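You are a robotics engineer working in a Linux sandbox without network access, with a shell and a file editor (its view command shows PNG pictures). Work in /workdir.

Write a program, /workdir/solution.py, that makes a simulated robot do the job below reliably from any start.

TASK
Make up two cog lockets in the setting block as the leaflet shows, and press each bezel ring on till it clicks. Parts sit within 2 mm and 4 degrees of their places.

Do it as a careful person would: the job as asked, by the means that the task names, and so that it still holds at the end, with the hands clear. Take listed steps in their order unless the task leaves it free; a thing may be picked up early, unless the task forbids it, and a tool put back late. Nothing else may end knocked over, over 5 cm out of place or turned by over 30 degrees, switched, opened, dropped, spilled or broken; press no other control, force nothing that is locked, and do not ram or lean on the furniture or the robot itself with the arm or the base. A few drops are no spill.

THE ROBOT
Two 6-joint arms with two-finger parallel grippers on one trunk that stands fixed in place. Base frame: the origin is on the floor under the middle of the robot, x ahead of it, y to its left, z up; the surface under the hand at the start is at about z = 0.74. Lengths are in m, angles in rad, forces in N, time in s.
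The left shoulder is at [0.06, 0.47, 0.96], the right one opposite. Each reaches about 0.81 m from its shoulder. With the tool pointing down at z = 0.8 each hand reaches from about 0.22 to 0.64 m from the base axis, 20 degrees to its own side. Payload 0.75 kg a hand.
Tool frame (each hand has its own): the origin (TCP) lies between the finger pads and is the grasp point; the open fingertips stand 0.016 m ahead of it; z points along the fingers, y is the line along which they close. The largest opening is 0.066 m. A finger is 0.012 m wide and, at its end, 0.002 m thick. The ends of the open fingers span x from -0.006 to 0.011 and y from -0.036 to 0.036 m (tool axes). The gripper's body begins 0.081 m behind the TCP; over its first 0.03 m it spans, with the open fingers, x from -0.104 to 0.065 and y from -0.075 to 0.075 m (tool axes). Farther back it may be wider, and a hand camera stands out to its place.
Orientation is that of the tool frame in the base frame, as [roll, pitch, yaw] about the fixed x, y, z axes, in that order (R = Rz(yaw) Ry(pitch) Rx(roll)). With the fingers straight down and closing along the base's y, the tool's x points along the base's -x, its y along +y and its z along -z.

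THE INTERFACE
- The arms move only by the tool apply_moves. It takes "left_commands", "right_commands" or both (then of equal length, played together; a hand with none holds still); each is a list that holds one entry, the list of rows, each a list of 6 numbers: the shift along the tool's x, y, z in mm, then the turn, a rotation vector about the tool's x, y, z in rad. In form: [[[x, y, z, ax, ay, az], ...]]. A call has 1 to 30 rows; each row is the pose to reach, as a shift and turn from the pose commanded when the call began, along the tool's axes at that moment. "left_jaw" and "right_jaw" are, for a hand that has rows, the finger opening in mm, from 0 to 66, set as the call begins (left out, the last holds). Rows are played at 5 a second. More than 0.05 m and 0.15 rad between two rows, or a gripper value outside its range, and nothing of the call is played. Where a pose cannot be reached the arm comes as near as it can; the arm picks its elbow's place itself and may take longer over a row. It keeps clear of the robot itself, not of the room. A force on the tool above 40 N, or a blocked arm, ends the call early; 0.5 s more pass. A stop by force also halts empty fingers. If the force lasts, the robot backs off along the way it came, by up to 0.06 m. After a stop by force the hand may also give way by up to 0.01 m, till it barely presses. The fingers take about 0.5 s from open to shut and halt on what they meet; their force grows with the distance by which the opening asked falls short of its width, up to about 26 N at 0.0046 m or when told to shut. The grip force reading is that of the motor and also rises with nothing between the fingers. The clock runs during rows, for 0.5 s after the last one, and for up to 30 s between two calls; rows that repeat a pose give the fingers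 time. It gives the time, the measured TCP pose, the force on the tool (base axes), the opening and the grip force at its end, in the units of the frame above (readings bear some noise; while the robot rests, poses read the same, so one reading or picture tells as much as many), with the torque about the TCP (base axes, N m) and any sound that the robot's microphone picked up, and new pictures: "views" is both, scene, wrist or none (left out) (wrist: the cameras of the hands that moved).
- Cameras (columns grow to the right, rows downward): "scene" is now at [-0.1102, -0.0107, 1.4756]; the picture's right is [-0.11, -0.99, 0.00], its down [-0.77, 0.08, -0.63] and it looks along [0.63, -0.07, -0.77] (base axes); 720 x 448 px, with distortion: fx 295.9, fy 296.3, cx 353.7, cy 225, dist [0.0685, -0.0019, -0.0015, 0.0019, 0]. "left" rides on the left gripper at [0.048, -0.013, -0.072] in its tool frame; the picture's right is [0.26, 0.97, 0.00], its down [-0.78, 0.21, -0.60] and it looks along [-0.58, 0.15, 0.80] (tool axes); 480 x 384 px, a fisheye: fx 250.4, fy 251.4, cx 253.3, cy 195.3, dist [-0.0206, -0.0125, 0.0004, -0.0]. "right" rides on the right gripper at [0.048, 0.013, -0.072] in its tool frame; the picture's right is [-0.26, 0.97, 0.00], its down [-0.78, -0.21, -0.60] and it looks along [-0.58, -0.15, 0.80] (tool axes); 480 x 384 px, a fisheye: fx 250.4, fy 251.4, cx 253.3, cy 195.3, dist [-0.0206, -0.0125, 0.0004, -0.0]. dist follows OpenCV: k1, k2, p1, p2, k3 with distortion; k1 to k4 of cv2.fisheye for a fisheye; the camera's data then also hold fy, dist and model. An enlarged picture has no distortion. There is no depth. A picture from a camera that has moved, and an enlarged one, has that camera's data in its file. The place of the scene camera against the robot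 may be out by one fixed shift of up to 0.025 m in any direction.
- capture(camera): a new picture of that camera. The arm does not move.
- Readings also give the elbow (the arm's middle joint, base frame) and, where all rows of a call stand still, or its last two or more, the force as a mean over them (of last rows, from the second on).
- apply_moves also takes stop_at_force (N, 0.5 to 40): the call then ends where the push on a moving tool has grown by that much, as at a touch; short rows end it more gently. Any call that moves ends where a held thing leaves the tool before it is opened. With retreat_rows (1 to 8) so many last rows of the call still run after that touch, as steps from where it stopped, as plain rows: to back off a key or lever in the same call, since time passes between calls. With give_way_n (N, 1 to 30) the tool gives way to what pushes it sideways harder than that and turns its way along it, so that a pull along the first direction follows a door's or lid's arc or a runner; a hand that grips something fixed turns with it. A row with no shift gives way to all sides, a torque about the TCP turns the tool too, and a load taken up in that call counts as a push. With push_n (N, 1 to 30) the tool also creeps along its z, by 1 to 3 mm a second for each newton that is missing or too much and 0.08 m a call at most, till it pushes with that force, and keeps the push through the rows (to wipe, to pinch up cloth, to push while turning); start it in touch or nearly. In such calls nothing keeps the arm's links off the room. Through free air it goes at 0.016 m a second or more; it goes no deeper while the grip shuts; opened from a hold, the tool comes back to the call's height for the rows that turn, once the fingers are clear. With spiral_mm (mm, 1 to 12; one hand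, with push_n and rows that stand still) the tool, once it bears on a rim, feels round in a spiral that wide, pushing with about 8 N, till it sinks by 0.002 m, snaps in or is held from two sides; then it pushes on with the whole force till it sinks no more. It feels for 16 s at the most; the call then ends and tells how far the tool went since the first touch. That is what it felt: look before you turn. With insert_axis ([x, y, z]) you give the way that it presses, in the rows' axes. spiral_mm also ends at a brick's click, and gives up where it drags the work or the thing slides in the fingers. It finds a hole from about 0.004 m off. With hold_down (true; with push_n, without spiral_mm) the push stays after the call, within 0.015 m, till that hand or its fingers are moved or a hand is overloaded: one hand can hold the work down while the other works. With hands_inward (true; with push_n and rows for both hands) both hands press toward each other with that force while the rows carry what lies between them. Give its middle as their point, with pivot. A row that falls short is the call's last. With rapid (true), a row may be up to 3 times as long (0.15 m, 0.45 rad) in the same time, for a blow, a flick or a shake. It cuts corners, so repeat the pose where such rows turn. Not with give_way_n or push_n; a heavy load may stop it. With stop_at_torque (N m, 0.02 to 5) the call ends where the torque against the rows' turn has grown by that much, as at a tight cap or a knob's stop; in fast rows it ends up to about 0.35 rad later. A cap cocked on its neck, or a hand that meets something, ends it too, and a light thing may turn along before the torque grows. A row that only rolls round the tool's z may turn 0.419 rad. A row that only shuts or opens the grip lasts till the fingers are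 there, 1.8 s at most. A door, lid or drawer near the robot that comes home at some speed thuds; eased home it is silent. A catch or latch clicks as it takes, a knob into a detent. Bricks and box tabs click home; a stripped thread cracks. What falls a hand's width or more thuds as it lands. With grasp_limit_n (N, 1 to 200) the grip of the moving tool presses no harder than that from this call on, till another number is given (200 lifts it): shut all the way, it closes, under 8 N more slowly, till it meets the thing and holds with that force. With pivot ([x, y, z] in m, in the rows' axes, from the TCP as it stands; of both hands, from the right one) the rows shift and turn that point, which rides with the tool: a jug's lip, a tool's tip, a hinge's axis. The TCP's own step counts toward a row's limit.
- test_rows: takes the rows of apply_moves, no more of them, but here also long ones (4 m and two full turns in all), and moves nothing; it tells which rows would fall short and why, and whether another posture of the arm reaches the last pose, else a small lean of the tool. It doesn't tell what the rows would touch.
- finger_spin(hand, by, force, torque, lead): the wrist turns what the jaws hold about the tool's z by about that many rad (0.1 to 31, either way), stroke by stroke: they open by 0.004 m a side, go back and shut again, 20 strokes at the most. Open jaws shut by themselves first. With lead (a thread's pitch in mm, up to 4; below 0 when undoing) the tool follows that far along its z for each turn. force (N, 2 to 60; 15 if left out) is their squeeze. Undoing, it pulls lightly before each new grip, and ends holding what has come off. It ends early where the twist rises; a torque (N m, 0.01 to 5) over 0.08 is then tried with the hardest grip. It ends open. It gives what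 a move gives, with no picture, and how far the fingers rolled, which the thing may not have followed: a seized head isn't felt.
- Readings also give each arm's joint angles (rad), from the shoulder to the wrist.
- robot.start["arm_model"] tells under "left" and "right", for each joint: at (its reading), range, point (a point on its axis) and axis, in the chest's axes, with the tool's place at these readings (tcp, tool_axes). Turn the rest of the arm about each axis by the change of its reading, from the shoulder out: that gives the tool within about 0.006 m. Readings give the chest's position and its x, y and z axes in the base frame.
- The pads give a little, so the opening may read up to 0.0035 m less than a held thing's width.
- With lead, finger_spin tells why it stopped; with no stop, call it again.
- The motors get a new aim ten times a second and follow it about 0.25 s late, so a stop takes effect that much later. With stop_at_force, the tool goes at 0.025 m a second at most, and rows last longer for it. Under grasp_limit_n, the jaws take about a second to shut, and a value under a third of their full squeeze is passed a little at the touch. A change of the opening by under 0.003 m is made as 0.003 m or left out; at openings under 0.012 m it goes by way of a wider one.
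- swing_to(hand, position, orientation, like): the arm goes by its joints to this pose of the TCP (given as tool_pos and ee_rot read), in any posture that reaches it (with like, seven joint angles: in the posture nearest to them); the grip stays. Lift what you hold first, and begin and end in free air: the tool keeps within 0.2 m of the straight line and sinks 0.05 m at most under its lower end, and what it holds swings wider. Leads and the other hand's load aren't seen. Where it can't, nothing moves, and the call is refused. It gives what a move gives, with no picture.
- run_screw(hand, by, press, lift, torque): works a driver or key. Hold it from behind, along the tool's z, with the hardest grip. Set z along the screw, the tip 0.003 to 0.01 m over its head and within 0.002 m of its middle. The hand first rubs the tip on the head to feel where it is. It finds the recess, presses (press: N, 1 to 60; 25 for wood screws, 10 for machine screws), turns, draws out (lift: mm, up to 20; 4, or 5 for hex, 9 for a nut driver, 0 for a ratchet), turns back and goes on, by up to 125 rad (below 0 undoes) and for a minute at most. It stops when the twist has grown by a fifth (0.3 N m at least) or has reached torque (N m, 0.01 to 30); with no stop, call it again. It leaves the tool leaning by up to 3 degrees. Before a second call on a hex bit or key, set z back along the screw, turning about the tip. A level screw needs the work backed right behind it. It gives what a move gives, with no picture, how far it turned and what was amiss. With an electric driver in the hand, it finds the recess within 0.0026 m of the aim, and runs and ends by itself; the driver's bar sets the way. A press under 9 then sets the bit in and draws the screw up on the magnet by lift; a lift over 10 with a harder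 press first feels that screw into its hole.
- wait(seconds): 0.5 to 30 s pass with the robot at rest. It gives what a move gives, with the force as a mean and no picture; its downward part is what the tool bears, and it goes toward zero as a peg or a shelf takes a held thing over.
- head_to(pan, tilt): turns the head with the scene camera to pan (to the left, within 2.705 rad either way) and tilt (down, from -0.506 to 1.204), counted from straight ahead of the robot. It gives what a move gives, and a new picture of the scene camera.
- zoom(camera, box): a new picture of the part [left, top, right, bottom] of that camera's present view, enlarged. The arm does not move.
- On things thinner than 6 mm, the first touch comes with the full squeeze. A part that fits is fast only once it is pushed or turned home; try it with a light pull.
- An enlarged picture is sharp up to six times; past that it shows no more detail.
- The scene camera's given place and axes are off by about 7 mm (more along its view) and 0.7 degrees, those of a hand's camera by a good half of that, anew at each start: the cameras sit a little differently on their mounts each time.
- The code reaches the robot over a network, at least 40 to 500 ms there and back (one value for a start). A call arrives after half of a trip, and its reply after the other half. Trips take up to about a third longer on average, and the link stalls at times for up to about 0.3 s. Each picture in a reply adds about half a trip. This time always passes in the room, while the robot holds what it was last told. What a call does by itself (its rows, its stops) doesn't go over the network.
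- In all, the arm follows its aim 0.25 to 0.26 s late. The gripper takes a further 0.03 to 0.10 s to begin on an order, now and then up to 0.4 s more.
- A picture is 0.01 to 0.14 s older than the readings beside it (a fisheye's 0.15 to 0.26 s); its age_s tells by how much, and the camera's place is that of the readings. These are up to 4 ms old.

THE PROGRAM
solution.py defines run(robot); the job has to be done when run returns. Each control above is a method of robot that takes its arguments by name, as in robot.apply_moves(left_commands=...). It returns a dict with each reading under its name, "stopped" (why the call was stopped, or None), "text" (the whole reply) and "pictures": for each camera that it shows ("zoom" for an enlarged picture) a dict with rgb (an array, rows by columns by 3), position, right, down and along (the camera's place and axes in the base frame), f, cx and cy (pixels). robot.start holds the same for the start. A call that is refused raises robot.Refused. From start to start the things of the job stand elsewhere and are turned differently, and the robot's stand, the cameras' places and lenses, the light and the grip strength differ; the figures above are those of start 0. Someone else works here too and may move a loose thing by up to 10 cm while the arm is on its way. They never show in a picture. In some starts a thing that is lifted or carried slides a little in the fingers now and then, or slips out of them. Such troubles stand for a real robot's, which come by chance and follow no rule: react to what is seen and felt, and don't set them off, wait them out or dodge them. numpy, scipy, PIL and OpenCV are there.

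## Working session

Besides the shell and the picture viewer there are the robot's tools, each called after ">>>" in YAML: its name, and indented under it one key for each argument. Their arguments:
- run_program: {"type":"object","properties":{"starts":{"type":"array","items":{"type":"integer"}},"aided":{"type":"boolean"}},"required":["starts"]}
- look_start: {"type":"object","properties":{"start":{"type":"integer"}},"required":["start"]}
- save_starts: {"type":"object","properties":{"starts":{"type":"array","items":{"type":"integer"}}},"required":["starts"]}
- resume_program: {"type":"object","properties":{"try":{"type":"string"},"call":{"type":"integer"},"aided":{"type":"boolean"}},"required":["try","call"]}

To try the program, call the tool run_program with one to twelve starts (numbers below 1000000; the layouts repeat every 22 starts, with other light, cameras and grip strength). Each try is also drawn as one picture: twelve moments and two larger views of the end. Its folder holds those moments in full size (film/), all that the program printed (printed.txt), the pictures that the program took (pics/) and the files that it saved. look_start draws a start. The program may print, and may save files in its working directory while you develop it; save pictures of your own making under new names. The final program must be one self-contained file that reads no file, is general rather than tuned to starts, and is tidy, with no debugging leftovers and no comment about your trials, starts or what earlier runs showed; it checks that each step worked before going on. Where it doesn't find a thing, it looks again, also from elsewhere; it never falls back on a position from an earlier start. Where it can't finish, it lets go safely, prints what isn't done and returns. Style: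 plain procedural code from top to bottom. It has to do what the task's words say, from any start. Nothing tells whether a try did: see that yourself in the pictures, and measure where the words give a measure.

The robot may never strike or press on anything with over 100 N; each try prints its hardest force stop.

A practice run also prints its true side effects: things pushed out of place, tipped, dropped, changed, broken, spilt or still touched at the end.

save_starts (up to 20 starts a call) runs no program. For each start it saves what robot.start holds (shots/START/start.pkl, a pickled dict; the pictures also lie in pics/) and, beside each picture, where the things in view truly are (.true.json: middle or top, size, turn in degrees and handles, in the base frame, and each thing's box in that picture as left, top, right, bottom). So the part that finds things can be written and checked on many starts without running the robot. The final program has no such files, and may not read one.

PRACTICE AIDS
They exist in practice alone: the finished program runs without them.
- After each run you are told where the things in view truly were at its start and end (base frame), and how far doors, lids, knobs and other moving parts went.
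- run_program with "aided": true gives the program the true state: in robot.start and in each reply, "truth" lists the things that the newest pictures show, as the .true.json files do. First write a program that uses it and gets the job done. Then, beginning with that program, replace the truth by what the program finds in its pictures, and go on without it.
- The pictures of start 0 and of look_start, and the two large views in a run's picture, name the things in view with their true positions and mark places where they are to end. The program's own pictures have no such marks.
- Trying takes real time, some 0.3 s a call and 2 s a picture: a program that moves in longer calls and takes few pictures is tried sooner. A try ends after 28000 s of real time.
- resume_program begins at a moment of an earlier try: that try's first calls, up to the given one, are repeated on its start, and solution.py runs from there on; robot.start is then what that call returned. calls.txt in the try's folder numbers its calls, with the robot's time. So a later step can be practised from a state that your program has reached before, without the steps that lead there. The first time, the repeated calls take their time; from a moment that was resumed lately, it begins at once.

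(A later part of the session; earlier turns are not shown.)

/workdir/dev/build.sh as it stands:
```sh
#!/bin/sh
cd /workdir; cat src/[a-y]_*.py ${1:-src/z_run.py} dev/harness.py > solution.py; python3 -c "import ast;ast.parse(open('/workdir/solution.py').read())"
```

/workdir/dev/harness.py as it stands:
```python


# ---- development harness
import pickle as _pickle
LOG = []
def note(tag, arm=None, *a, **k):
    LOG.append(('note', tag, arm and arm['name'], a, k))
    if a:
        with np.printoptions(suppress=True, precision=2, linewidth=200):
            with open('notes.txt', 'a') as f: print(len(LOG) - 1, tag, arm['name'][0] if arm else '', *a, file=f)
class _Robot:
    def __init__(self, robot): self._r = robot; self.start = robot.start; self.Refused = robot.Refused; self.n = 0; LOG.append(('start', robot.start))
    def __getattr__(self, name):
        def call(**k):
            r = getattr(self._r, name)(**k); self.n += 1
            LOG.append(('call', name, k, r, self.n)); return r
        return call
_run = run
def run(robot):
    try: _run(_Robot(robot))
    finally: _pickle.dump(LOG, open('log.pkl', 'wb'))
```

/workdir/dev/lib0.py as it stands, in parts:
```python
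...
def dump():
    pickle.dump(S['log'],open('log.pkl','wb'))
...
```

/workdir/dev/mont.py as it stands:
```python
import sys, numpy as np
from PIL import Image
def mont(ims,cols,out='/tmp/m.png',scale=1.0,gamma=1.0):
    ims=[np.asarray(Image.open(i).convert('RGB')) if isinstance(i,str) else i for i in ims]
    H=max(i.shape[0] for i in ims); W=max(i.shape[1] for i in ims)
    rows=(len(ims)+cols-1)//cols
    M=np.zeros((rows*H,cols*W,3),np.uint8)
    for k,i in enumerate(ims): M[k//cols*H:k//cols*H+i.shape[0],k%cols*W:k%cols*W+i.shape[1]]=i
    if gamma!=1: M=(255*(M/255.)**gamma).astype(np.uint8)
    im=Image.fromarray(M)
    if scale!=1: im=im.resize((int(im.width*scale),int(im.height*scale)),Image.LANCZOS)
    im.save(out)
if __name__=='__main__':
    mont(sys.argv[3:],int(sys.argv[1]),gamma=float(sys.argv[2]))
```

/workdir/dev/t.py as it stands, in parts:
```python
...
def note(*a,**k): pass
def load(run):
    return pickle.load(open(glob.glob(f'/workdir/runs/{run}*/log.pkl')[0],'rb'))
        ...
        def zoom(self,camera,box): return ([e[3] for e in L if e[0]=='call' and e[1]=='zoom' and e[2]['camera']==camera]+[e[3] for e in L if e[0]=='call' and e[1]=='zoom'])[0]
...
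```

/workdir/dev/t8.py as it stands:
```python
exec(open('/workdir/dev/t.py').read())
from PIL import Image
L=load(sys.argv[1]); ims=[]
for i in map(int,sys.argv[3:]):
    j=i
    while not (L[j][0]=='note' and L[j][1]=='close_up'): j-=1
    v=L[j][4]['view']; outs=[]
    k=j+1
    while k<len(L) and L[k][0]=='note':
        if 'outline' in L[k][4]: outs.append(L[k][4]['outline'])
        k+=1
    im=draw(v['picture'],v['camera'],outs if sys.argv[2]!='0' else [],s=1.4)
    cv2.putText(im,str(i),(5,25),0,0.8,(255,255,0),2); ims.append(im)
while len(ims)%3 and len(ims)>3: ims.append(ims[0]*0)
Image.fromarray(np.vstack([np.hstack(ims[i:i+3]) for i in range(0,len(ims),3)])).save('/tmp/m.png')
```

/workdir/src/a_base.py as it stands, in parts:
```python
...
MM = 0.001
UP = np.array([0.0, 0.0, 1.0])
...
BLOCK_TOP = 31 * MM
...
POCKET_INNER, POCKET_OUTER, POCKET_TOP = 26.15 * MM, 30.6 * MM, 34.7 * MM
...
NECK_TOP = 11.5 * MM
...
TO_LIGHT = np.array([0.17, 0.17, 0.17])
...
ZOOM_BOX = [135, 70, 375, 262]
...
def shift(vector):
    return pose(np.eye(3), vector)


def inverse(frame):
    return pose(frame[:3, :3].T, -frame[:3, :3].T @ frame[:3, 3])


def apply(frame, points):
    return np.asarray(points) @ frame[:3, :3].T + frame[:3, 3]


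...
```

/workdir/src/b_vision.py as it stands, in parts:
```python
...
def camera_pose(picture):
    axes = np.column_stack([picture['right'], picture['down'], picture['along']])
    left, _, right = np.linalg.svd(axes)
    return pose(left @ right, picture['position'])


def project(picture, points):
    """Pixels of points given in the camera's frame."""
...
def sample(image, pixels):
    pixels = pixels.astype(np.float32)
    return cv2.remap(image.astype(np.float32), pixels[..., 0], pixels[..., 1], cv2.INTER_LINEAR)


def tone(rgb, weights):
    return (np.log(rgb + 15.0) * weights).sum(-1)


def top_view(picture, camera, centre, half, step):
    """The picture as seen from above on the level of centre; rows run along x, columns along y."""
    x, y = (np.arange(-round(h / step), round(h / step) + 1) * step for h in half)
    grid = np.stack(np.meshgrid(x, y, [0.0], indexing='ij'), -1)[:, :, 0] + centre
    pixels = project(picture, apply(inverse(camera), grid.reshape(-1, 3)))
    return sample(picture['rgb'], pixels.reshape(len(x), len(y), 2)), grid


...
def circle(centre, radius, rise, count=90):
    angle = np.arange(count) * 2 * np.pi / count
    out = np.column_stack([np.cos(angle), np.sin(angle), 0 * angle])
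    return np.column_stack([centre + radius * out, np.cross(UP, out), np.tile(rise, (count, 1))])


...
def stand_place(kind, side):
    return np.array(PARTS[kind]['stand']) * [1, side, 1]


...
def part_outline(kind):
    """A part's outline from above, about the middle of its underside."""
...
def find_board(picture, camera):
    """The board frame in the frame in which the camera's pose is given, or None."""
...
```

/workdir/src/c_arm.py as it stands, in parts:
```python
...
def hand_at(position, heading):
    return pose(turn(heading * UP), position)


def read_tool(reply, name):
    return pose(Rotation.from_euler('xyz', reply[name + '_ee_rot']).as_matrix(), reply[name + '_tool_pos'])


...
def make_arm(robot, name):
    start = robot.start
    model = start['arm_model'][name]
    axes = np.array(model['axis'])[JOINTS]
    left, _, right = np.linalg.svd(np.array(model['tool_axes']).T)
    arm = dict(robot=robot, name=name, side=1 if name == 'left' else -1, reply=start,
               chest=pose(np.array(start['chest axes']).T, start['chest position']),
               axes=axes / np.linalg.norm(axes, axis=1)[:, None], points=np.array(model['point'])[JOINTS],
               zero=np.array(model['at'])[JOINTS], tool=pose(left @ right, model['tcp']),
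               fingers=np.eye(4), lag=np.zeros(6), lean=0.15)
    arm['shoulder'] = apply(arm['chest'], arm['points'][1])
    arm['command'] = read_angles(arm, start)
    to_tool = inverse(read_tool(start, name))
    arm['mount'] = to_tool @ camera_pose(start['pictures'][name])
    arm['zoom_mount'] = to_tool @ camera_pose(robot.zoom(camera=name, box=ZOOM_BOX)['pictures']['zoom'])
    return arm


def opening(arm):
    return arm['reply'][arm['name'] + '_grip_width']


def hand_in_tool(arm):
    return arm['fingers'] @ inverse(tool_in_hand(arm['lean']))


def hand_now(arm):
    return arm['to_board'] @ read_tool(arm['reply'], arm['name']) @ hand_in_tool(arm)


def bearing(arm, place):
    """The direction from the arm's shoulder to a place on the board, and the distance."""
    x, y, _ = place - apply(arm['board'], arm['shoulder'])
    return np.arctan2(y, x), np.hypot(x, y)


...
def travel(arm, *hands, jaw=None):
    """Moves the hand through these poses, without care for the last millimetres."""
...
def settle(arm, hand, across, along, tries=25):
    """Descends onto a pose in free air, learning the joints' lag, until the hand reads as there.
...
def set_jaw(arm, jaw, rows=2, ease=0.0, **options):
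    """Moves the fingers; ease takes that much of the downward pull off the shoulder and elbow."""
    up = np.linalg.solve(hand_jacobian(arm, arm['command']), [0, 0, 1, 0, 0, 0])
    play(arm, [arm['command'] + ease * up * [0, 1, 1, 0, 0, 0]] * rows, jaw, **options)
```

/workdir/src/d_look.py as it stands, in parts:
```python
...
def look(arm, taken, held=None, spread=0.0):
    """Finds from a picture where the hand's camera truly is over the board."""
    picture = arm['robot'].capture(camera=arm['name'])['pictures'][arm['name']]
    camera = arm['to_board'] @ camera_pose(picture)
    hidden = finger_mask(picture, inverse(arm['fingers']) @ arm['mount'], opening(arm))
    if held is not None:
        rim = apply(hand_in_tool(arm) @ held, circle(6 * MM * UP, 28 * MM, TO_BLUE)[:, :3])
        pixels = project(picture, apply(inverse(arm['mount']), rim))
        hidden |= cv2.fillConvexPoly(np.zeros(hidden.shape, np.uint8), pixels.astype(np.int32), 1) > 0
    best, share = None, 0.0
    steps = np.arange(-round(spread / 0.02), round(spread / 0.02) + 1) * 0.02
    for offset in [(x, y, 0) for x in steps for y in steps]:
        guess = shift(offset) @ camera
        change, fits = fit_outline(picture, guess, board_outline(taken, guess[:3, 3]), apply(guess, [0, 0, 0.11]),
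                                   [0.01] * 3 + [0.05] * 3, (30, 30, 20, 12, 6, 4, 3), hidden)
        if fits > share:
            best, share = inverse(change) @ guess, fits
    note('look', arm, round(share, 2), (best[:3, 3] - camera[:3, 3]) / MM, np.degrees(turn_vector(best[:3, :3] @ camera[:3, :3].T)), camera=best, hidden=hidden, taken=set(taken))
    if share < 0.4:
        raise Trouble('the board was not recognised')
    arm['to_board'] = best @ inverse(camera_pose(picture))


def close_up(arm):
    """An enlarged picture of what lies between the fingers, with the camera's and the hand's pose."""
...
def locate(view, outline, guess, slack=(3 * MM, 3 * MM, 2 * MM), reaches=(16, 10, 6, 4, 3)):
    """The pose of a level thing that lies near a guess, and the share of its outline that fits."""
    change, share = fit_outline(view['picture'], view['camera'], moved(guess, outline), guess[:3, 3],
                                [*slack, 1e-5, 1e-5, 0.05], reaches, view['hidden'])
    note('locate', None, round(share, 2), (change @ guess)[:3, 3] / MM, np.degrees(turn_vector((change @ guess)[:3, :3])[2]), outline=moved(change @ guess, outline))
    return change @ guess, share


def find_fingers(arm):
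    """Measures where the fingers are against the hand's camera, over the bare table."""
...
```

```bash
cd /workdir && python3 - <<'E'
import re
s=open('src/c_arm.py').read()
s=s.replace("""    to_tool = inverse(read_tool(start, name))
    arm['mount'] = to_tool @ camera_pose(start['pictures'][name])
    arm['zoom_mount'] = to_tool @ camera_pose(robot.zoom(camera=name, box=ZOOM_BOX)['pictures']['zoom'])
""","""    arm['mount'] = inverse(read_tool(start, name)) @ camera_pose(start['pictures'][name])
""")
s=s.replace("""def bearing(arm, place):""","""def camera_now(arm):
    return arm['to_board'] @ read_tool(arm['reply'], arm['name']) @ arm['mount']


def bearing(arm, place):""")
open('src/c_arm.py','w').write(s)
s=open('src/d_look.py').read()
s=s.replace("camera = arm['to_board'] @ camera_pose(picture)\n    hidden","camera = camera_now(arm)\n    hidden")
s=s.replace("arm['to_board'] = best @ inverse(camera_pose(picture))","arm['to_board'] = best @ inverse(camera) @ arm['to_board']")
s=s.replace("""    camera = arm['to_board'] @ camera_pose(picture)
    view = dict(picture=picture, camera=camera, hand=camera @ inverse(arm['zoom_mount']) @ hand_in_tool(arm),
""","""    view = dict(picture=picture, camera=camera_now(arm), hand=hand_now(arm),
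""")
s=s.replace("zoom_mount","mount")
open('src/d_look.py','w').write(s)
E
cat > dev/x6.py <<'E'
def hand_for(part, held, heading):
    hand = hand_at(np.zeros(3), heading)
    return shift(part - apply(hand, held)) @ hand

def run(robot):
    arms = [make_arm(robot, n) for n in ('right', 'left')]
    scene = robot.start['pictures']['scene']
    board = find_board(scene, camera_pose(scene))
    for arm, kind in zip(arms, ('disc', 'disc')):
        arm['board'] = arm['to_board'] = inverse(board)
        find_fingers(arm); arm['lean'] = 0.4
        place = np.array([-0.03, arm['side'] * 0.24, 0.16])
        travel(arm, hand_at(place, bearing(arm, place)[0] + arm['side'] * 0.25))
        look(arm, set(), spread=0.06)
        arm['board'] = arm['to_board']
        stand = stand_place(kind, arm['side']); heading = bearing(arm, stand)[0] + arm['side'] * 0.2
        want = np.array([1.0 * MM, 0, 2.2 * MM]); outline = part_outline(kind); part = shift(stand)
        travel(arm, shift(0.055 * UP) @ hand_for(stand, want, heading), jaw=52 * MM)
        look(arm, set())
        settle(arm, shift(0.014 * UP) @ hand_for(stand, want, heading), 2.5 * MM, 3 * MM)
        look(arm, set())
        part, share = locate(close_up(arm), outline, part, slack=(3 * MM, 3 * MM, 0.5 * MM))
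        home = part[:3, 3].copy()
        for k in range(8):
            set_jaw(arm, 50 * MM)
            settle(arm, hand_for(part[:3, 3], want, heading), 0.8 * MM, 0.6 * MM)
            view = close_up(arm); part, share = locate(view, outline, part, slack=(3 * MM, 3 * MM, 1 * MM))
            before = (inverse(view['hand']) @ part)[:3, 3]
            set_jaw(arm, 0, 6, ease=4 * MM, grasp_limit_n=6)
            view = close_up(arm); part, share = locate(view, outline, part, slack=(3 * MM, 3 * MM, 1 * MM))
            held = inverse(view['hand']) @ part
            note('gripped', arm, before / MM, held[:3, 3] / MM, opening(arm) / MM)
            settle(arm, hand_for(home + 4 * MM * UP, held[:3, 3], heading), 1.0 * MM, 1.5 * MM)
            v1 = close_up(arm); p1, share = locate(v1, outline, v1['hand'] @ held, slack=(3 * MM, 3 * MM, 1 * MM))
            step = (3.1, 12)[k % 2]
            set_jaw(arm, opening(arm) + step * MM, 1)
            robot.wait(seconds=0.5)
            v2 = close_up(arm); part, share = locate(v2, outline, shift(home), slack=(3 * MM, 3 * MM, 1 * MM))
            R = v1['hand'][:3, :3].T
            note('release', arm, step, 'hand', R @ (v2['hand'] - v1['hand'])[:3, 3] / MM, 'part', R @ (part - p1)[:3, 3] / MM, opening(arm) / MM)
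        travel(arm, shift(0.1 * UP) @ hand_now(arm))
E
sh dev/build.sh dev/x6.py
```

```text
(no output)
```

>>> run_program:
  starts: [0,1,6]

```text
start 0: the program ran to its end; ended at 477 s after 267 calls; force stops 0; side effects: none; picture: runs/017_start0/film.png
truly, at the start (base frame, m): locket case middle [0.471, 0.045, 0.765], turned -90.0 degrees; finished brass disc middle [0.467, 0.125, 0.761], turned -90.0 degrees; copper cog middle [0.579, -0.035, 0.762], turned -90.0 degrees; domed lens middle [0.562, 0.045, 0.765], turned -90.0 degrees; locket case middle [0.471, -0.245, 0.765], turned -90.0 degrees; finished brass disc middle [0.467, -0.325, 0.761], turned -90.0 degrees; copper cog middle [0.579, -0.165, 0.762], turned -90.0 degrees; domed lens middle [0.562, -0.245, 0.765], turned -90.0 degrees; bezel ring middle [0.562, 0.128, 0.764], turned -90.0 degrees; bezel ring middle [0.562, -0.328, 0.764], turned -90.0 degrees; setting block middle [0.482, -0.1, 0.762], turned -90.0 degrees; blue job board middle [0.517, -0.1, 0.752], turned -90.0 degrees; locket leaflet middle [0.768, -0.165, 0.873], turned -95.0 degrees
truly, at the end (base frame, m): locket case middle [0.471, 0.045, 0.765], turned -90.0 degrees; finished brass disc middle [0.467, 0.124, 0.761], turned -91.0 degrees; copper cog middle [0.579, -0.035, 0.762], turned -90.0 degrees; domed lens middle [0.562, 0.045, 0.765], turned -90.0 degrees; locket case middle [0.471, -0.245, 0.765], turned -90.0 degrees; finished brass disc middle [0.467, -0.325, 0.761], turned -88.0 degrees; copper cog middle [0.579, -0.165, 0.762], turned -90.0 degrees; domed lens middle [0.562, -0.245, 0.765], turned -90.0 degrees; bezel ring middle [0.562, 0.128, 0.764], turned -90.0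 degrees; bezel ring middle [0.562, -0.328, 0.764], turned -90.0 degrees; setting block middle [0.482, -0.1, 0.762], turned -90.0 degrees; blue job board middle [0.517, -0.1, 0.752], turned -90.0 degrees; locket leaflet middle [0.768, -0.165, 0.873], turned -95.0 degrees; wax tin middle [0.462, -0.71, 0.748], turned -90.0 degrees; pendant box middle [0.372, -0.71, 0.749], turned -86.0 degrees
truly, parts that move: teal mailer left inner wall turns from 90 (shut) to 0 (open) degrees: -0 at the start, -0 to -0 on the way, -0 at the end; teal mailer left wall top turns from 90 (shut) to 0 (open) degrees: -0 at the start, -0 to -0 on the way, -0 at the end

start 1: the program ran to its end; ended at 565 s after 260 calls; force stops 0; side effects: none; picture: runs/017_start1/film.png
truly, at the start (base frame, m): locket case middle [0.471, 0.045, 0.765], turned -90.0 degrees; finished brass disc middle [0.467, 0.125, 0.761], turned -90.0 degrees; copper cog middle [0.579, -0.035, 0.762], turned -90.0 degrees; locket case middle [0.471, -0.245, 0.765], turned -90.0 degrees; finished brass disc middle [0.467, -0.325, 0.761], turned -90.0 degrees; copper cog middle [0.579, -0.165, 0.762], turned -90.0 degrees; domed lens middle [0.562, -0.245, 0.765], turned -90.0 degrees; bezel ring middle [0.562, 0.128, 0.764], turned -90.0 degrees; bezel ring middle [0.562, -0.328, 0.764], turned -90.0 degrees; setting block middle [0.482, -0.1, 0.762], turned -90.0 degrees; blue job board middle [0.517, -0.1, 0.752], turned -90.0 degrees
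truly, at the end (base frame, m): locket case middle [0.471, 0.045, 0.765], turned -90.0 degrees; finished brass disc middle [0.466, 0.126, 0.761], turned -90.0 degrees; copper cog middle [0.579, -0.035, 0.762], turned -90.0 degrees; domed lens middle [0.562, 0.045, 0.765], turned -90.0 degrees; locket case middle [0.471, -0.245, 0.765], turned -90.0 degrees; finished brass disc middle [0.467, -0.325, 0.761], turned -89.0 degrees; copper cog middle [0.579, -0.165, 0.762], turned -90.0 degrees; domed lens middle [0.562, -0.245, 0.765], turned -90.0 degrees; bezel ring middle [0.562, 0.128, 0.764], turned -90.0 degrees; bezel ring middle [0.562, -0.328, 0.764], turned -90.0 degrees; setting block middle [0.482, -0.1, 0.762], turned -90.0 degrees; blue job board middle [0.517, -0.1, 0.752], turned -90.0 degrees; locket leaflet middle [0.796, -0.109, 0.873], turned -87.0 degrees; wax tin middle [0.462, -0.71, 0.748], turned -90.0 degrees; pendant box middle [0.372, -0.71, 0.749], turned -86.0 degrees
truly, parts that move: teal mailer left inner wall turns from 90 (shut) to 0 (open) degrees: -0 at the start, -0 to -0 on the way, -0 at the end; teal mailer left wall top turns from 90 (shut) to 0 (open) degrees: -0 at the start, -0 to -0 on the way, -0 at the end

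start 6: the program ran to its end; ended at 488 s after 267 calls; force stops 0; side effects: none; picture: runs/017_start6/film.png
truly, at the start (base frame, m): locket case middle [0.471, 0.095, 0.765], turned -90.0 degrees; finished brass disc middle [0.467, 0.175, 0.761], turned -90.0 degrees; copper cog middle [0.579, 0.015, 0.762], turned -90.0 degrees; domed lens middle [0.562, 0.095, 0.765], turned -90.0 degrees; locket case middle [0.471, -0.195, 0.765], turned -90.0 degrees; finished brass disc middle [0.467, -0.275, 0.761], turned -90.0 degrees; copper cog middle [0.579, -0.115, 0.762], turned -90.0 degrees; domed lens middle [0.562, -0.195, 0.765], turned -90.0 degrees; bezel ring middle [0.562, 0.178, 0.764], turned -90.0 degrees; bezel ring middle [0.562, -0.278, 0.764], turned -90.0 degrees; setting block middle [0.482, -0.05, 0.762], turned -90.0 degrees; blue job board middle [0.517, -0.05, 0.752], turned -90.0 degrees
truly, at the end (base frame, m): locket case middle [0.471, 0.095, 0.765], turned -90.0 degrees; finished brass disc middle [0.468, 0.176, 0.761], turned -91.0 degrees; copper cog middle [0.579, 0.015, 0.762], turned -90.0 degrees; domed lens middle [0.562, 0.095, 0.765], turned -90.0 degrees; locket case middle [0.471, -0.195, 0.765], turned -90.0 degrees; finished brass disc middle [0.466, -0.275, 0.761], turned -89.0 degrees; copper cog middle [0.579, -0.115, 0.762], turned -90.0 degrees; domed lens middle [0.562, -0.195, 0.765], turned -90.0 degrees; bezel ring middle [0.562, 0.178, 0.764], turned -90.0 degrees; bezel ring middle [0.562, -0.278, 0.764], turned -90.0 degrees; setting block middle [0.482, -0.05, 0.762], turned -90.0 degrees; blue job board middle [0.517, -0.05, 0.752], turned -90.0 degrees; locket leaflet middle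 [0.789, 0.006, 0.873], turned -86.0 degrees; wax tin middle [0.462, -0.66, 0.748], turned -90.0 degrees; pendant box middle [0.372, -0.66, 0.749], turned -86.0 degrees
truly, parts that move: teal mailer left inner wall turns from 90 (shut) to 0 (open) degrees: -0 at the start, -0 to -0 on the way, -0 at the end; teal mailer left wall top turns from 90 (shut) to 0 (open) degrees: -0 at the start, -0 to -0 on the way, -0 at the end
```

```bash
cd /workdir; for s in 0 1 6; do grep -e gripped runs/017_start$s/notes.txt;  grep -e release runs/017_start$s/notes.txt; done
```

```text
52 gripped r [1.61 0.37 1.93] [ 0.56 -0.1   1.44] 39.199999999999996
84 gripped r [ 0.95 -0.07  2.35] [ 2.08 -0.1   2.95] 39.199999999999996
114 gripped r [0.68 0.11 2.12] [-0.5  -0.1   1.64] 39.199999999999996
148 gripped r [ 2.82 -0.    2.52] [ 2.02 -0.11  2.31] 39.199999999999996
180 gripped r [ 0.95 -0.04  2.  ] [ 0.75 -0.11  1.99] 39.199999999999996
208 gripped r [ 0.98 -0.14  2.66] [-0.09 -0.12  2.53] 39.199999999999996
240 gripped r [ 1.21 -0.29  2.42] [ 0.8  -0.12  2.71] 39.199999999999996
264 gripped r [ 0.4 -0.4  2.1] [ 0.51 -0.11  2.16] 39.199999999999996
332 gripped l [ 0.49 -0.62  2.24] [0.54 0.15 2.25] 39.199999999999996
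364 gripped l [ 1.1  -0.78  2.46] [0.48 0.17 2.09] 39.199999999999996
394 gripped l [ 1.14 -0.86  1.8 ] [0.49 0.16 1.56] 39.199999999999996
426 gripped l [ 0.23 -0.76  2.92] [1.67 0.16 4.08] 39.199999999999996
454 gripped l [0.94 0.6  2.54] [0.68 0.15 2.56] 39.199999999999996
488 gripped l [ 0.84 -0.23  2.9 ] [-0.18  0.14  2.18] 39.199999999999996
516 gripped l [0.77 0.52 1.82] [1.05 0.14 2.02] 39.199999999999996
544 gripped l [ 0.59 -0.01  2.34] [-0.54  0.18  1.83] 39.199999999999996
65 release r 3.1 hand [1.44 0.25 0.37] part [ 0.08  0.18 -4.72] 42.3
97 release r 12 hand [0.37 0.47 0.  ] part [ 0.24  0.04 -4.34] 51.2
127 release r 3.1 hand [2.16 0.23 0.59] part [-0.62 -0.01 -4.5 ] 42.3
161 release r 12 hand [-1.48  0.27 -0.68] part [-0.13  0.06 -2.88] 51.2
193 release r 3.1 hand [-0.63  0.93 -0.84] part [-0.24  0.31 -4.93] 42.3
225 release r 12 hand [ 0.07 -0.22 -0.4 ] part [-0.05 -0.11 -5.07] 51.2
251 release r 3.1 hand [-0.47  0.48 -0.43] part [-0.08  0.04 -4.25] 42.3
275 release r 12 hand [ 1.73 -0.83  0.4 ] part [ 0.74 -0.2  -3.85] 51.2
343 release l 3.1 hand [ 0.11 -0.42 -0.11] part [-0.  -0.  -3.6] 42.3
377 release l 12 hand [ 0.06 -0.54 -0.22] part [-0.15 -0.02 -3.25] 51.2
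407 release l 3.1 hand [ 0.1  -0.57  0.  ] part [-0.05  0.02 -3.33] 42.3
441 release l 12 hand [-0.49  0.64 -0.69] part [-0.27 -0.14 -3.08] 51.2
467 release l 3.1 hand [-0.15  0.04 -0.68] part [-0.21 -0.04 -4.21] 42.3
501 release l 12 hand [ 0.16 -0.5  -0.21] part [-0.04  0.02 -3.57] 51.2
529 release l 3.1 hand [-0.06 -0.53 -0.39] part [-0.16  0.07 -4.62] 42.3
557 release l 12 hand [ 0.18 -0.52  0.1 ] part [-0.1  -0.02 -3.14] 51.2
38 gripped r [0.31 1.23 1.78] [-0.75 -0.16  1.56] 39.300000000000004
68 gripped r [0.31 0.28 2.31] [ 0.   -0.14  2.21] 39.300000000000004
114 gripped r [ 0.98 -0.58  1.76] [ 1.27 -0.12  2.34] 39.4
142 gripped r [1.56 0.18 2.24] [ 1.59 -0.11  2.4 ] 39.300000000000004
174 gripped r [ 1.08 -0.68  1.69] [ 0.16 -0.12  1.47] 39.1
210 gripped r [0.16 0.88 1.9 ] [-0.39 -0.1   1.8 ] 39.4
240 gripped r [0.38 1.6  2.18] [ 1.25 -0.11  2.69] 39.1
276 gripped r [1.13 0.83 1.83] [-0.48 -0.12  1.41] 39.4
322 gripped l [ 3.12 -0.08  2.94] [2.99 0.06 3.06] 39.300000000000004
350 gripped l [0.33 0.16 2.14] [-0.52  0.07  2.05] 39.4
382 gripped l [1.42 0.22 1.67] [3.   0.05 2.79] 39.300000000000004
414 gripped l [1.97 0.08 2.63] [1.69 0.07 2.75] 39.300000000000004
442 gripped l [ 1.36 -0.33  1.56] [1.71 0.07 1.91] 39.5
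478 gripped l [ 1.85 -0.12  2.68] [1.54 0.06 2.8 ] 39.300000000000004
500 gripped l [1.41 0.39 2.75] [0.99 0.07 2.76] 39.5
524 gripped l [1.09 0.06 1.64] [1.96 0.07 2.78] 39.300000000000004
53 release r 3.1 hand [ 1.79  0.01 -0.08] part [ 0.5   0.11 -5.52] 42.3
83 release r 12 hand [-0.29  0.4  -0.49] part [-0.11  0.07 -4.14] 51.2
127 release r 3.1 hand [-0.64 -0.34 -0.42] part [-0.15 -0.16 -3.22] 42.4
155 release r 12 hand [ 0.01 -0.43 -0.22] part [-0.02 -0.   -5.32] 51.3
189 release r 3.1 hand [-0.54  0.36 -1.  ] part [-0.2   0.08 -4.07] 42.099999999999994
225 release r 12 hand [ 1.27 -0.26  0.69] part [-0.02 -0.03 -4.42] 51.3
257 release r 3.1 hand [-0.62 -0.11 -0.41] part [-0.2   0.02 -4.89] 42.099999999999994
287 release r 12 hand [ 0.03 -0.15 -0.32] part [-0.54  0.36 -3.77] 51.3
335 release l 3.1 hand [-0.44  0.41 -0.85] part [ 0.16 -0.2  -4.09] 42.3
363 release l 12 hand [ 0.16  0.01 -0.69] part [ 0.03  0.05 -4.57] 51.3
399 release l 3.1 hand [ 0.26 -0.23 -0.16] part [ 0.14 -0.05 -4.25] 42.3
425 release l 12 hand [ 0.48 -0.22 -0.04] part [ 0.31 -0.1  -3.43] 51.2
459 release l 3.1 hand [-0.56 -0.58 -1.17] part [ 0.15 -0.11 -3.89] 42.4
489 release l 12 hand [-0.07 -0.05 -0.21] part [-0.01 -0.06 -2.48] 51.3
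511 release l 3.1 hand [-0.06 -0.05 -0.52] part [-0.08  0.02 -2.82] 42.5
543 release l 12 hand [ 0.23 -0.21 -0.86] part [ 0.29  0.06 -3.65] 51.3
40 gripped r [ 2.28 -0.04  2.5 ] [ 1.59 -0.06  2.27] 39.1
68 gripped r [1.09 0.25 2.  ] [ 0.88 -0.07  2.02] 39.5
96 gripped r [ 1.85 -0.38  2.63] [ 1.33 -0.04  2.58] 39.1
140 gripped r [1.36 0.55 2.47] [ 1.05 -0.04  2.44] 39.5
174 gripped r [ 0.63 -0.24  2.13] [ 0.61 -0.08  2.27] 39.1
216 gripped r [ 1.33 -0.15  2.05] [ 1.35 -0.02  2.1 ] 39.5
244 gripped r [1.32 0.05 2.35] [ 0.55 -0.06  2.22] 39.1
282 gripped r [ 1.49 -0.5   2.28] [ 2.24 -0.03  2.76] 39.5
338 gripped l [ 1.05 -0.96  1.84] [-0.71  0.05  1.15] 39.1
364 gripped l [ 0.5  -0.92  2.5 ] [1.42 0.01 3.16] 39.1
398 gripped l [ 1.27 -0.03  2.06] [0.19 0.03 1.8 ] 39.1
424 gripped l [0.76 0.43 1.73] [1.   0.03 1.9 ] 39.1
454 gripped l [0.31 0.13 1.87] [0.66 0.06 2.12] 39.5
482 gripped l [ 0.98 -0.22  2.54] [0.44 0.04 2.26] 39.1
518 gripped l [ 1.45 -0.24  2.06] [2.39 0.01 2.53] 39.1
544 gripped l [ 1.03 -0.01  2.9 ] [-0.82  0.04  2.2 ] 39.5
51 release r 3.1 hand [-0.51 -0.33 -0.21] part [-0.23 -0.07 -3.4 ] 42.2
81 release r 12 hand [-0.63 -0.3  -0.22] part [-0.45 -0.06 -3.33] 51.3
113 release r 3.1 hand [-0.31 -0.29 -0.11] part [-0.03 -0.01 -3.48] 42.2
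157 release r 12 hand [-0.2  -0.29 -0.21] part [ 0.1   0.01 -3.48] 51.7
191 release r 3.1 hand [-0.67 -0.06 -0.02] part [-0.46  0.22 -4.45] 42.2
229 release r 12 hand [-1.03  0.05 -1.63] part [-0.23 -0.07 -4.89] 51.3
261 release r 3.1 hand [-0.11  1.09  0.1 ] part [-0.18  0.27 -4.51] 42.2
303 release r 12 hand [ 0.86 -1.14  0.03] part [ 0.28 -0.37 -4.03] 51.3
351 release l 3.1 hand [ 0.07 -0.44 -0.39] part [-0.28  0.11 -4.69] 42.2
381 release l 12 hand [-0.65 -0.02 -1.22] part [-0.27 -0.24 -4.65] 51.3
409 release l 3.1 hand [ 0.99 -0.82  0.25] part [ 0.18 -0.14 -3.86] 42.2
443 release l 12 hand [0.37 0.43 0.08] part [ 0.01 -0.07 -3.66] 51.3
469 release l 3.1 hand [ 0.57  0.75 -0.02] part [ 0.1   0.12 -5.08] 42.6
497 release l 12 hand [ 0.72 -1.18  0.27] part [-0.18 -0.2  -4.16] 51.3
529 release l 3.1 hand [ 0.44  0.83 -0.2 ] part [ 0.07  0.24 -3.7 ] 42.2
557 release l 12 hand [ 0.03 -0.54  0.02] part [-0.34  0.05 -4.44] 51.3
```

```bash
cd /workdir && cat > dev/t11.py <<'E'
exec(open('/workdir/dev/t.py').read())
from PIL import Image
# close-ups of cases on their stands
def case_views():
    out=[]
    for f in sorted(glob.glob('/workdir/runs/01[45]*/log.pkl')):
        L=pickle.load(open(f,'rb')); kind=None; first=False
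        for i,e in enumerate(L):
            if e[0]!='note': continue
            if e[1]=='PART': kind,side=e[3][:2]; n=0
            if e[1]=='close_up' and kind=='case':
                v=e[4]['view']; n+=1
                if n in (1,2):
                    p,share=locate(v,part_outline('case'),shift(stand_place('case',side)),slack=(3*MM,3*MM,1*MM))
                    out.append((f.split('/')[3],i,v,p,share))
    return out
def unwrap(v,p,z,r0=17,r1=32):
    th=np.linspace(0,2*np.pi,720,endpoint=False); r=np.arange(r0,r1,0.05)*MM
    zz=z(r) if callable(z) else 0*r+z
    X=np.stack([r[:,None]*np.cos(th),r[:,None]*np.sin(th),zz[:,None]+0*th],-1)
    uv=project(v['picture'],apply(inverse(v['camera'])@p,X.reshape(-1,3))).reshape(len(r),len(th),2)
    return sample(v['picture']['rgb'],uv)
if __name__=='__main__':
    V=case_views(); pickle.dump(V,open('/tmp/cv.pkl','wb')); ims=[]
    for f,i,v,p,s in V: print(f,i,p[:3,3]/MM,round(s,2),(v['camera'][:3,3]-p[:3,3])/MM)
    for f,i,v,p,s in V[::2][:8]:
        im=unwrap(v,p,lambda r:np.where(r<23.1*MM,11.5*MM,7.4*MM),18,27); im=(255*(im/255)**0.6).astype(np.uint8)
        for r in range(18,27): im[int((r-18)/0.05),:12]=(255,0,0)
        ims.append(im)
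    mont(ims,2,scale=1.35)
E
python3 dev/t11.py
```

```text
015_start0 28 [ -15.3  -145.43   18.49] 0.97 [ 10.06  -7.24 117.05]
015_start0 41 [ -14.87 -145.76   19.07] 0.94 [  8.95  -9.6  102.18]
015_start0 197 [-15.22 144.78  18.75] 0.96 [  5.5  -11.3  117.34]
015_start0 216 [-15.21 144.27  18.78] 0.93 [  4.76 -10.91 102.5 ]
015_start6 28 [ -15.85 -146.98   18.15] 1.0 [ 13.67  -8.03 126.34]
015_start6 39 [ -14.97 -147.44   18.26] 0.98 [ 14.04  -9.   111.94]
015_start6 150 [-15.28 144.89  18.56] 0.94 [  1.86  11.16 114.58]
015_start6 165 [-15.96 144.52  18.57] 0.93 [  3.04  10.38 100.76]
```

View /tmp/m.png

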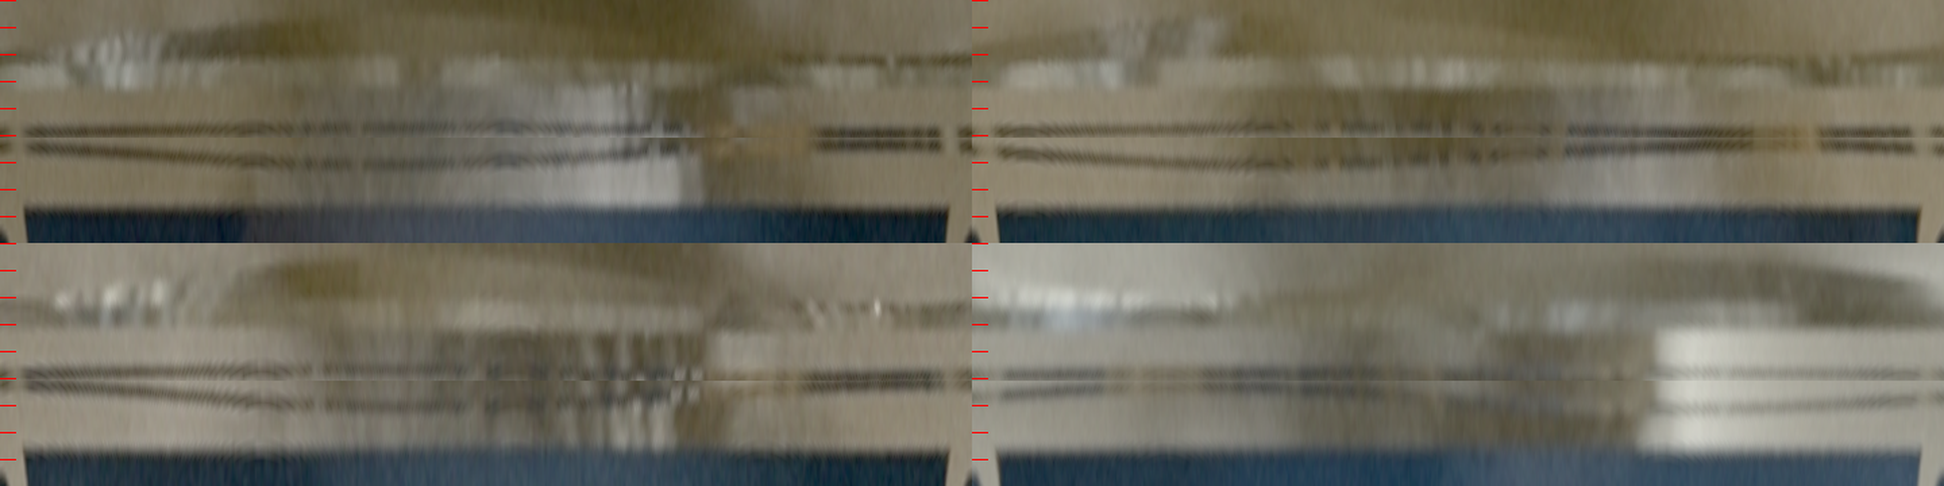

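```bash
cd /workdir && grep -n -e ' locate' runs/015_start6/notes.txt | awk '{print $1}' | cut -d: -f2 | tr '\n' ' ' | cut -c1-900; python3 dev/t8.py 015_start6 0 435 471 484 978 1047 1060 1312 1391 1405
```

```text
29 40 45 50 65 79 103 117 123 128 136 151 166 171 176 195 249 303 333 355 360 368 383 406 411 416 435 451 459 465 471 476 484 499 524 529 534 555 609 627 633 639 644 652 665 670 675 680 697 709 727 739 757 762 770 787 796 808 813 818 833 851 893 907 929 934 942 957 968 973 978 993 1011 1021 1033 1047 1052 1060 1075 1086 1092 1097 1102 1119 1137 1179 1197 1251 1256 1264 1279 1286 1292 1302 1307 1312 1329 1349 1367 1377 1391 1396 1404 1458 1465 1470 1475 1490 1536 1548 1568 1584 1589 1597 
```

View /tmp/m.png

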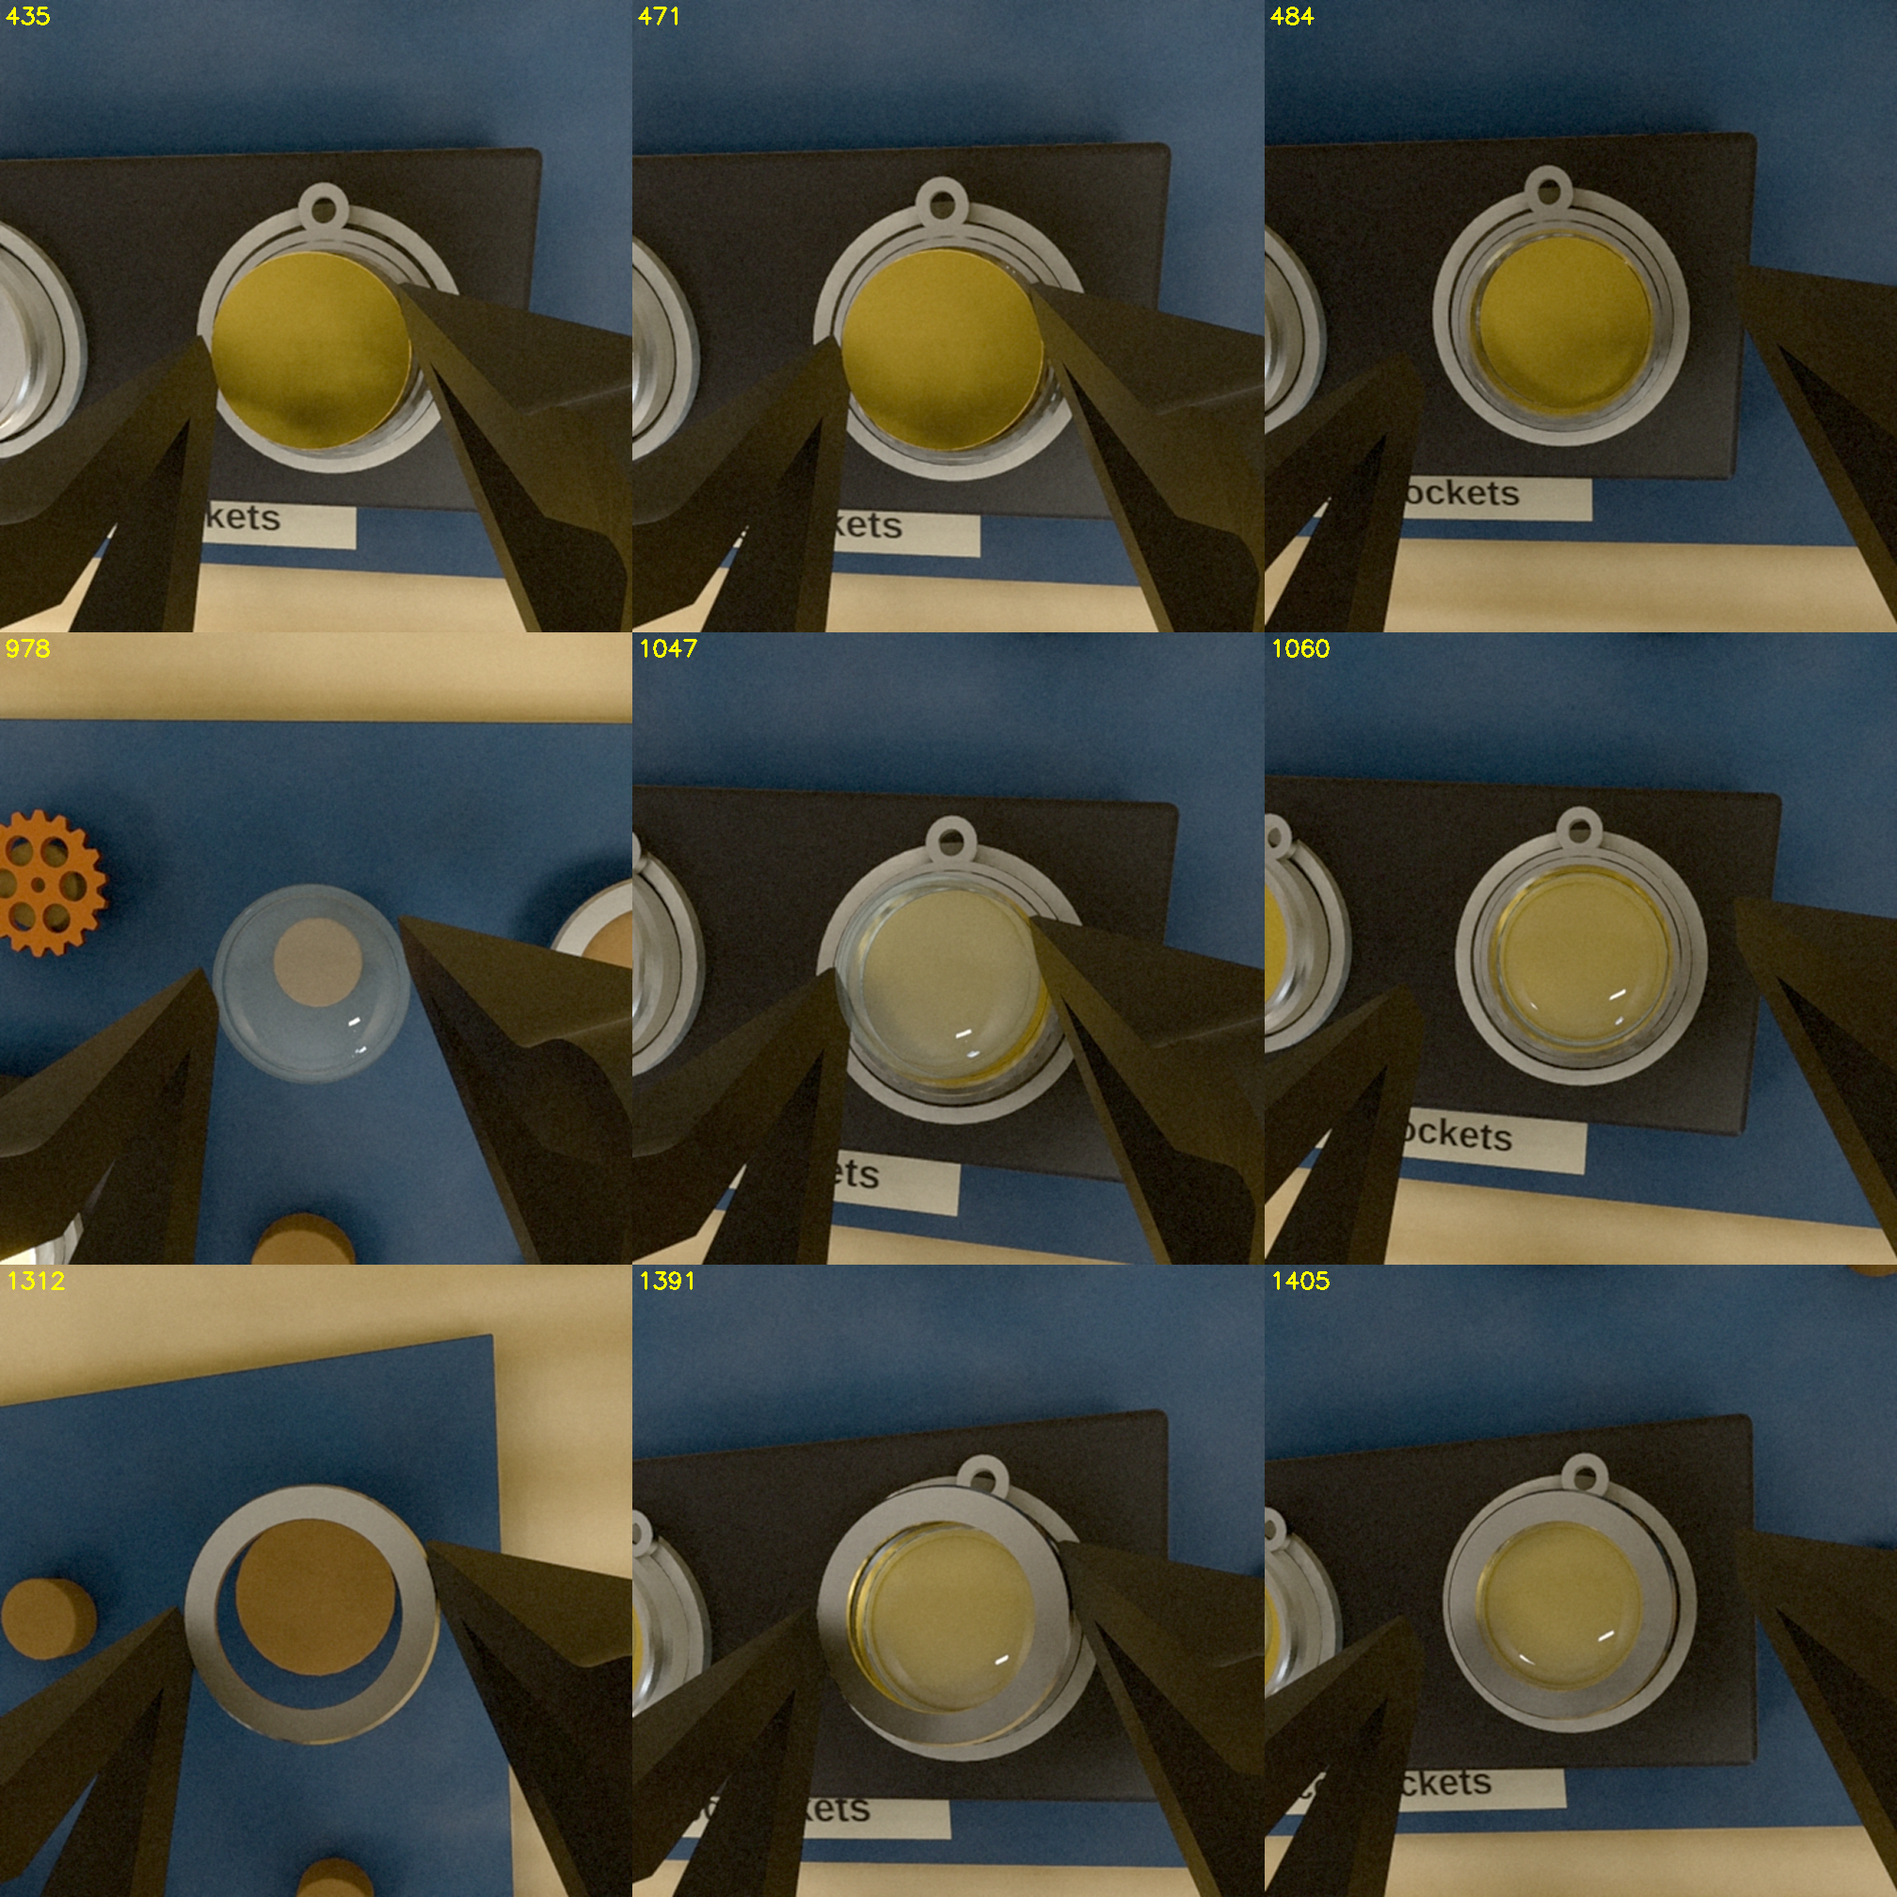

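```bash
cd /workdir && cat > dev/t12.py <<'E'
exec(open('/workdir/dev/t11.py').read().split("if __name__")[0])
NECK_LINE=22.8*MM
def find_neck(view, near, reach, verbose=False):
    step = 0.1 * MM
    half = NECK_LINE + reach + 2*MM
    picture=view['picture']
    rgb, grid = top_view(picture, view['camera'], near + (NECK_TOP-0.2*MM) * UP, (half, half), step)
    hidden,_ = top_view(dict(picture,rgb=view['hidden']), view['camera'], near + NECK_TOP * UP, (half, half), step)
    light = tone(rgb, TO_LIGHT)
    dark = np.clip(cv2.GaussianBlur(light, (0, 0), 4) - cv2.GaussianBlur(light, (0, 0), 1.2), -0.015, 0.015) * (hidden==0) / 0.015
    n=int(round((NECK_LINE+1*MM)/step)); r=np.hypot(*np.indices((2*n+1,2*n+1))-n)*step
    best=None
    for radius in NECK_LINE+MM*np.array([-0.3,-0.15,0,0.15,0.3]):
        ring=np.exp(-0.5*((r-radius)/(0.08*MM))**2)
        score=cv2.filter2D(dark,-1,ring/ring.sum())
        score[np.linalg.norm(grid[...,:2]-near[:2],axis=2)>reach]=-1
        if best is None or score.max()>best[0]: best=(score.max(),grid.reshape(-1,3)[score.argmax()]*[1,1,0]+near*UP,radius)
    return best
V=pickle.load(open('/tmp/cv.pkl','rb'))
for f,i,v,p,s in V:
    t=time.time(); sc,c,r=find_neck(v,p[:3,3]+[0.5*MM,-0.7*MM,0],2*MM); print(f,i,'%.2f'%sc,(c-p[:3,3])/MM,r/MM,'%.2f'%(time.time()-t))
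ring = circle((POCKET_TOP - BLOCK_TOP) * UP, POCKET_OUTER, -TO_LIGHT, 150)
for run,idx in (('015_start0',(184,371)),('015_start6',(136,368,435,451,459,465,471,476,484,697,709,770,993,1011,1047,1060,1264))):
    L=load(run)
    for i in idx:
        j=i
        while L[j][1]!='close_up': j-=1
        v=L[j][4]['view']; p=L[i][3][1]*MM
        sc,c,r=find_neck(v,p,2*MM); print(run,i,'%.2f'%sc,(c-p)/MM,r/MM)
E
python3 dev/t12.py
```

```text
015_start0 28 0.81 [0.1 0.  0. ] 22.8 0.22
015_start0 41 0.64 [0.1 0.  0. ] 22.950000000000003 0.19
015_start0 197 0.97 [ 0.1 -0.1  0. ] 22.8 0.19
015_start0 216 0.67 [-0.1  0.   0. ] 22.950000000000003 0.19
015_start6 28 0.88 [ 0.1 -0.1  0. ] 22.8 0.19
015_start6 39 0.69 [ 0.  -0.1  0. ] 22.950000000000003 0.20
015_start6 150 0.81 [-0.2 -0.1  0. ] 22.950000000000003 0.20
015_start6 165 0.85 [0.1 0.  0. ] 22.8 0.20
015_start0 184 0.64 [ 0.5 -0.3  0. ] 22.8
015_start0 371 0.74 [0.9 0.8 0. ] 22.8
015_start6 136 0.76 [ 0.4 -0.2  0. ] 22.8
015_start6 368 0.77 [0.1 0.8 0. ] 22.950000000000003
015_start6 435 0.35 [0.3 0.1 0. ] 22.8
015_start6 451 0.51 [ 0.8 -0.6  0. ] 22.65
015_start6 459 0.48 [ 0.8 -0.7  0. ] 22.65
015_start6 465 0.51 [ 0.8 -0.7  0. ] 22.65
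015_start6 471 0.51 [ 0.8 -0.7  0. ] 22.65
015_start6 476 0.53 [ 0.9 -0.7  0. ] 22.65
015_start6 484 0.72 [ 0.7 -0.9  0. ] 22.8
015_start6 697 0.46 [ 0.5 -0.5  0. ] 22.950000000000003
015_start6 709 0.44 [ 0.7 -0.4  0. ] 22.8
015_start6 770 0.65 [ 0.5 -0.7  0. ] 22.950000000000003
015_start6 993 0.44 [ 0.2 -0.6  0. ] 23.1
015_start6 1011 0.43 [0.6 0.2 0. ] 23.1
015_start6 1047 0.39 [ 1.3 -0.2  0. ] 22.65
015_start6 1060 0.71 [ 0.7 -0.8  0. ] 22.950000000000003
015_start6 1264 0.60 [0.8 0.1 0. ] 22.65
```

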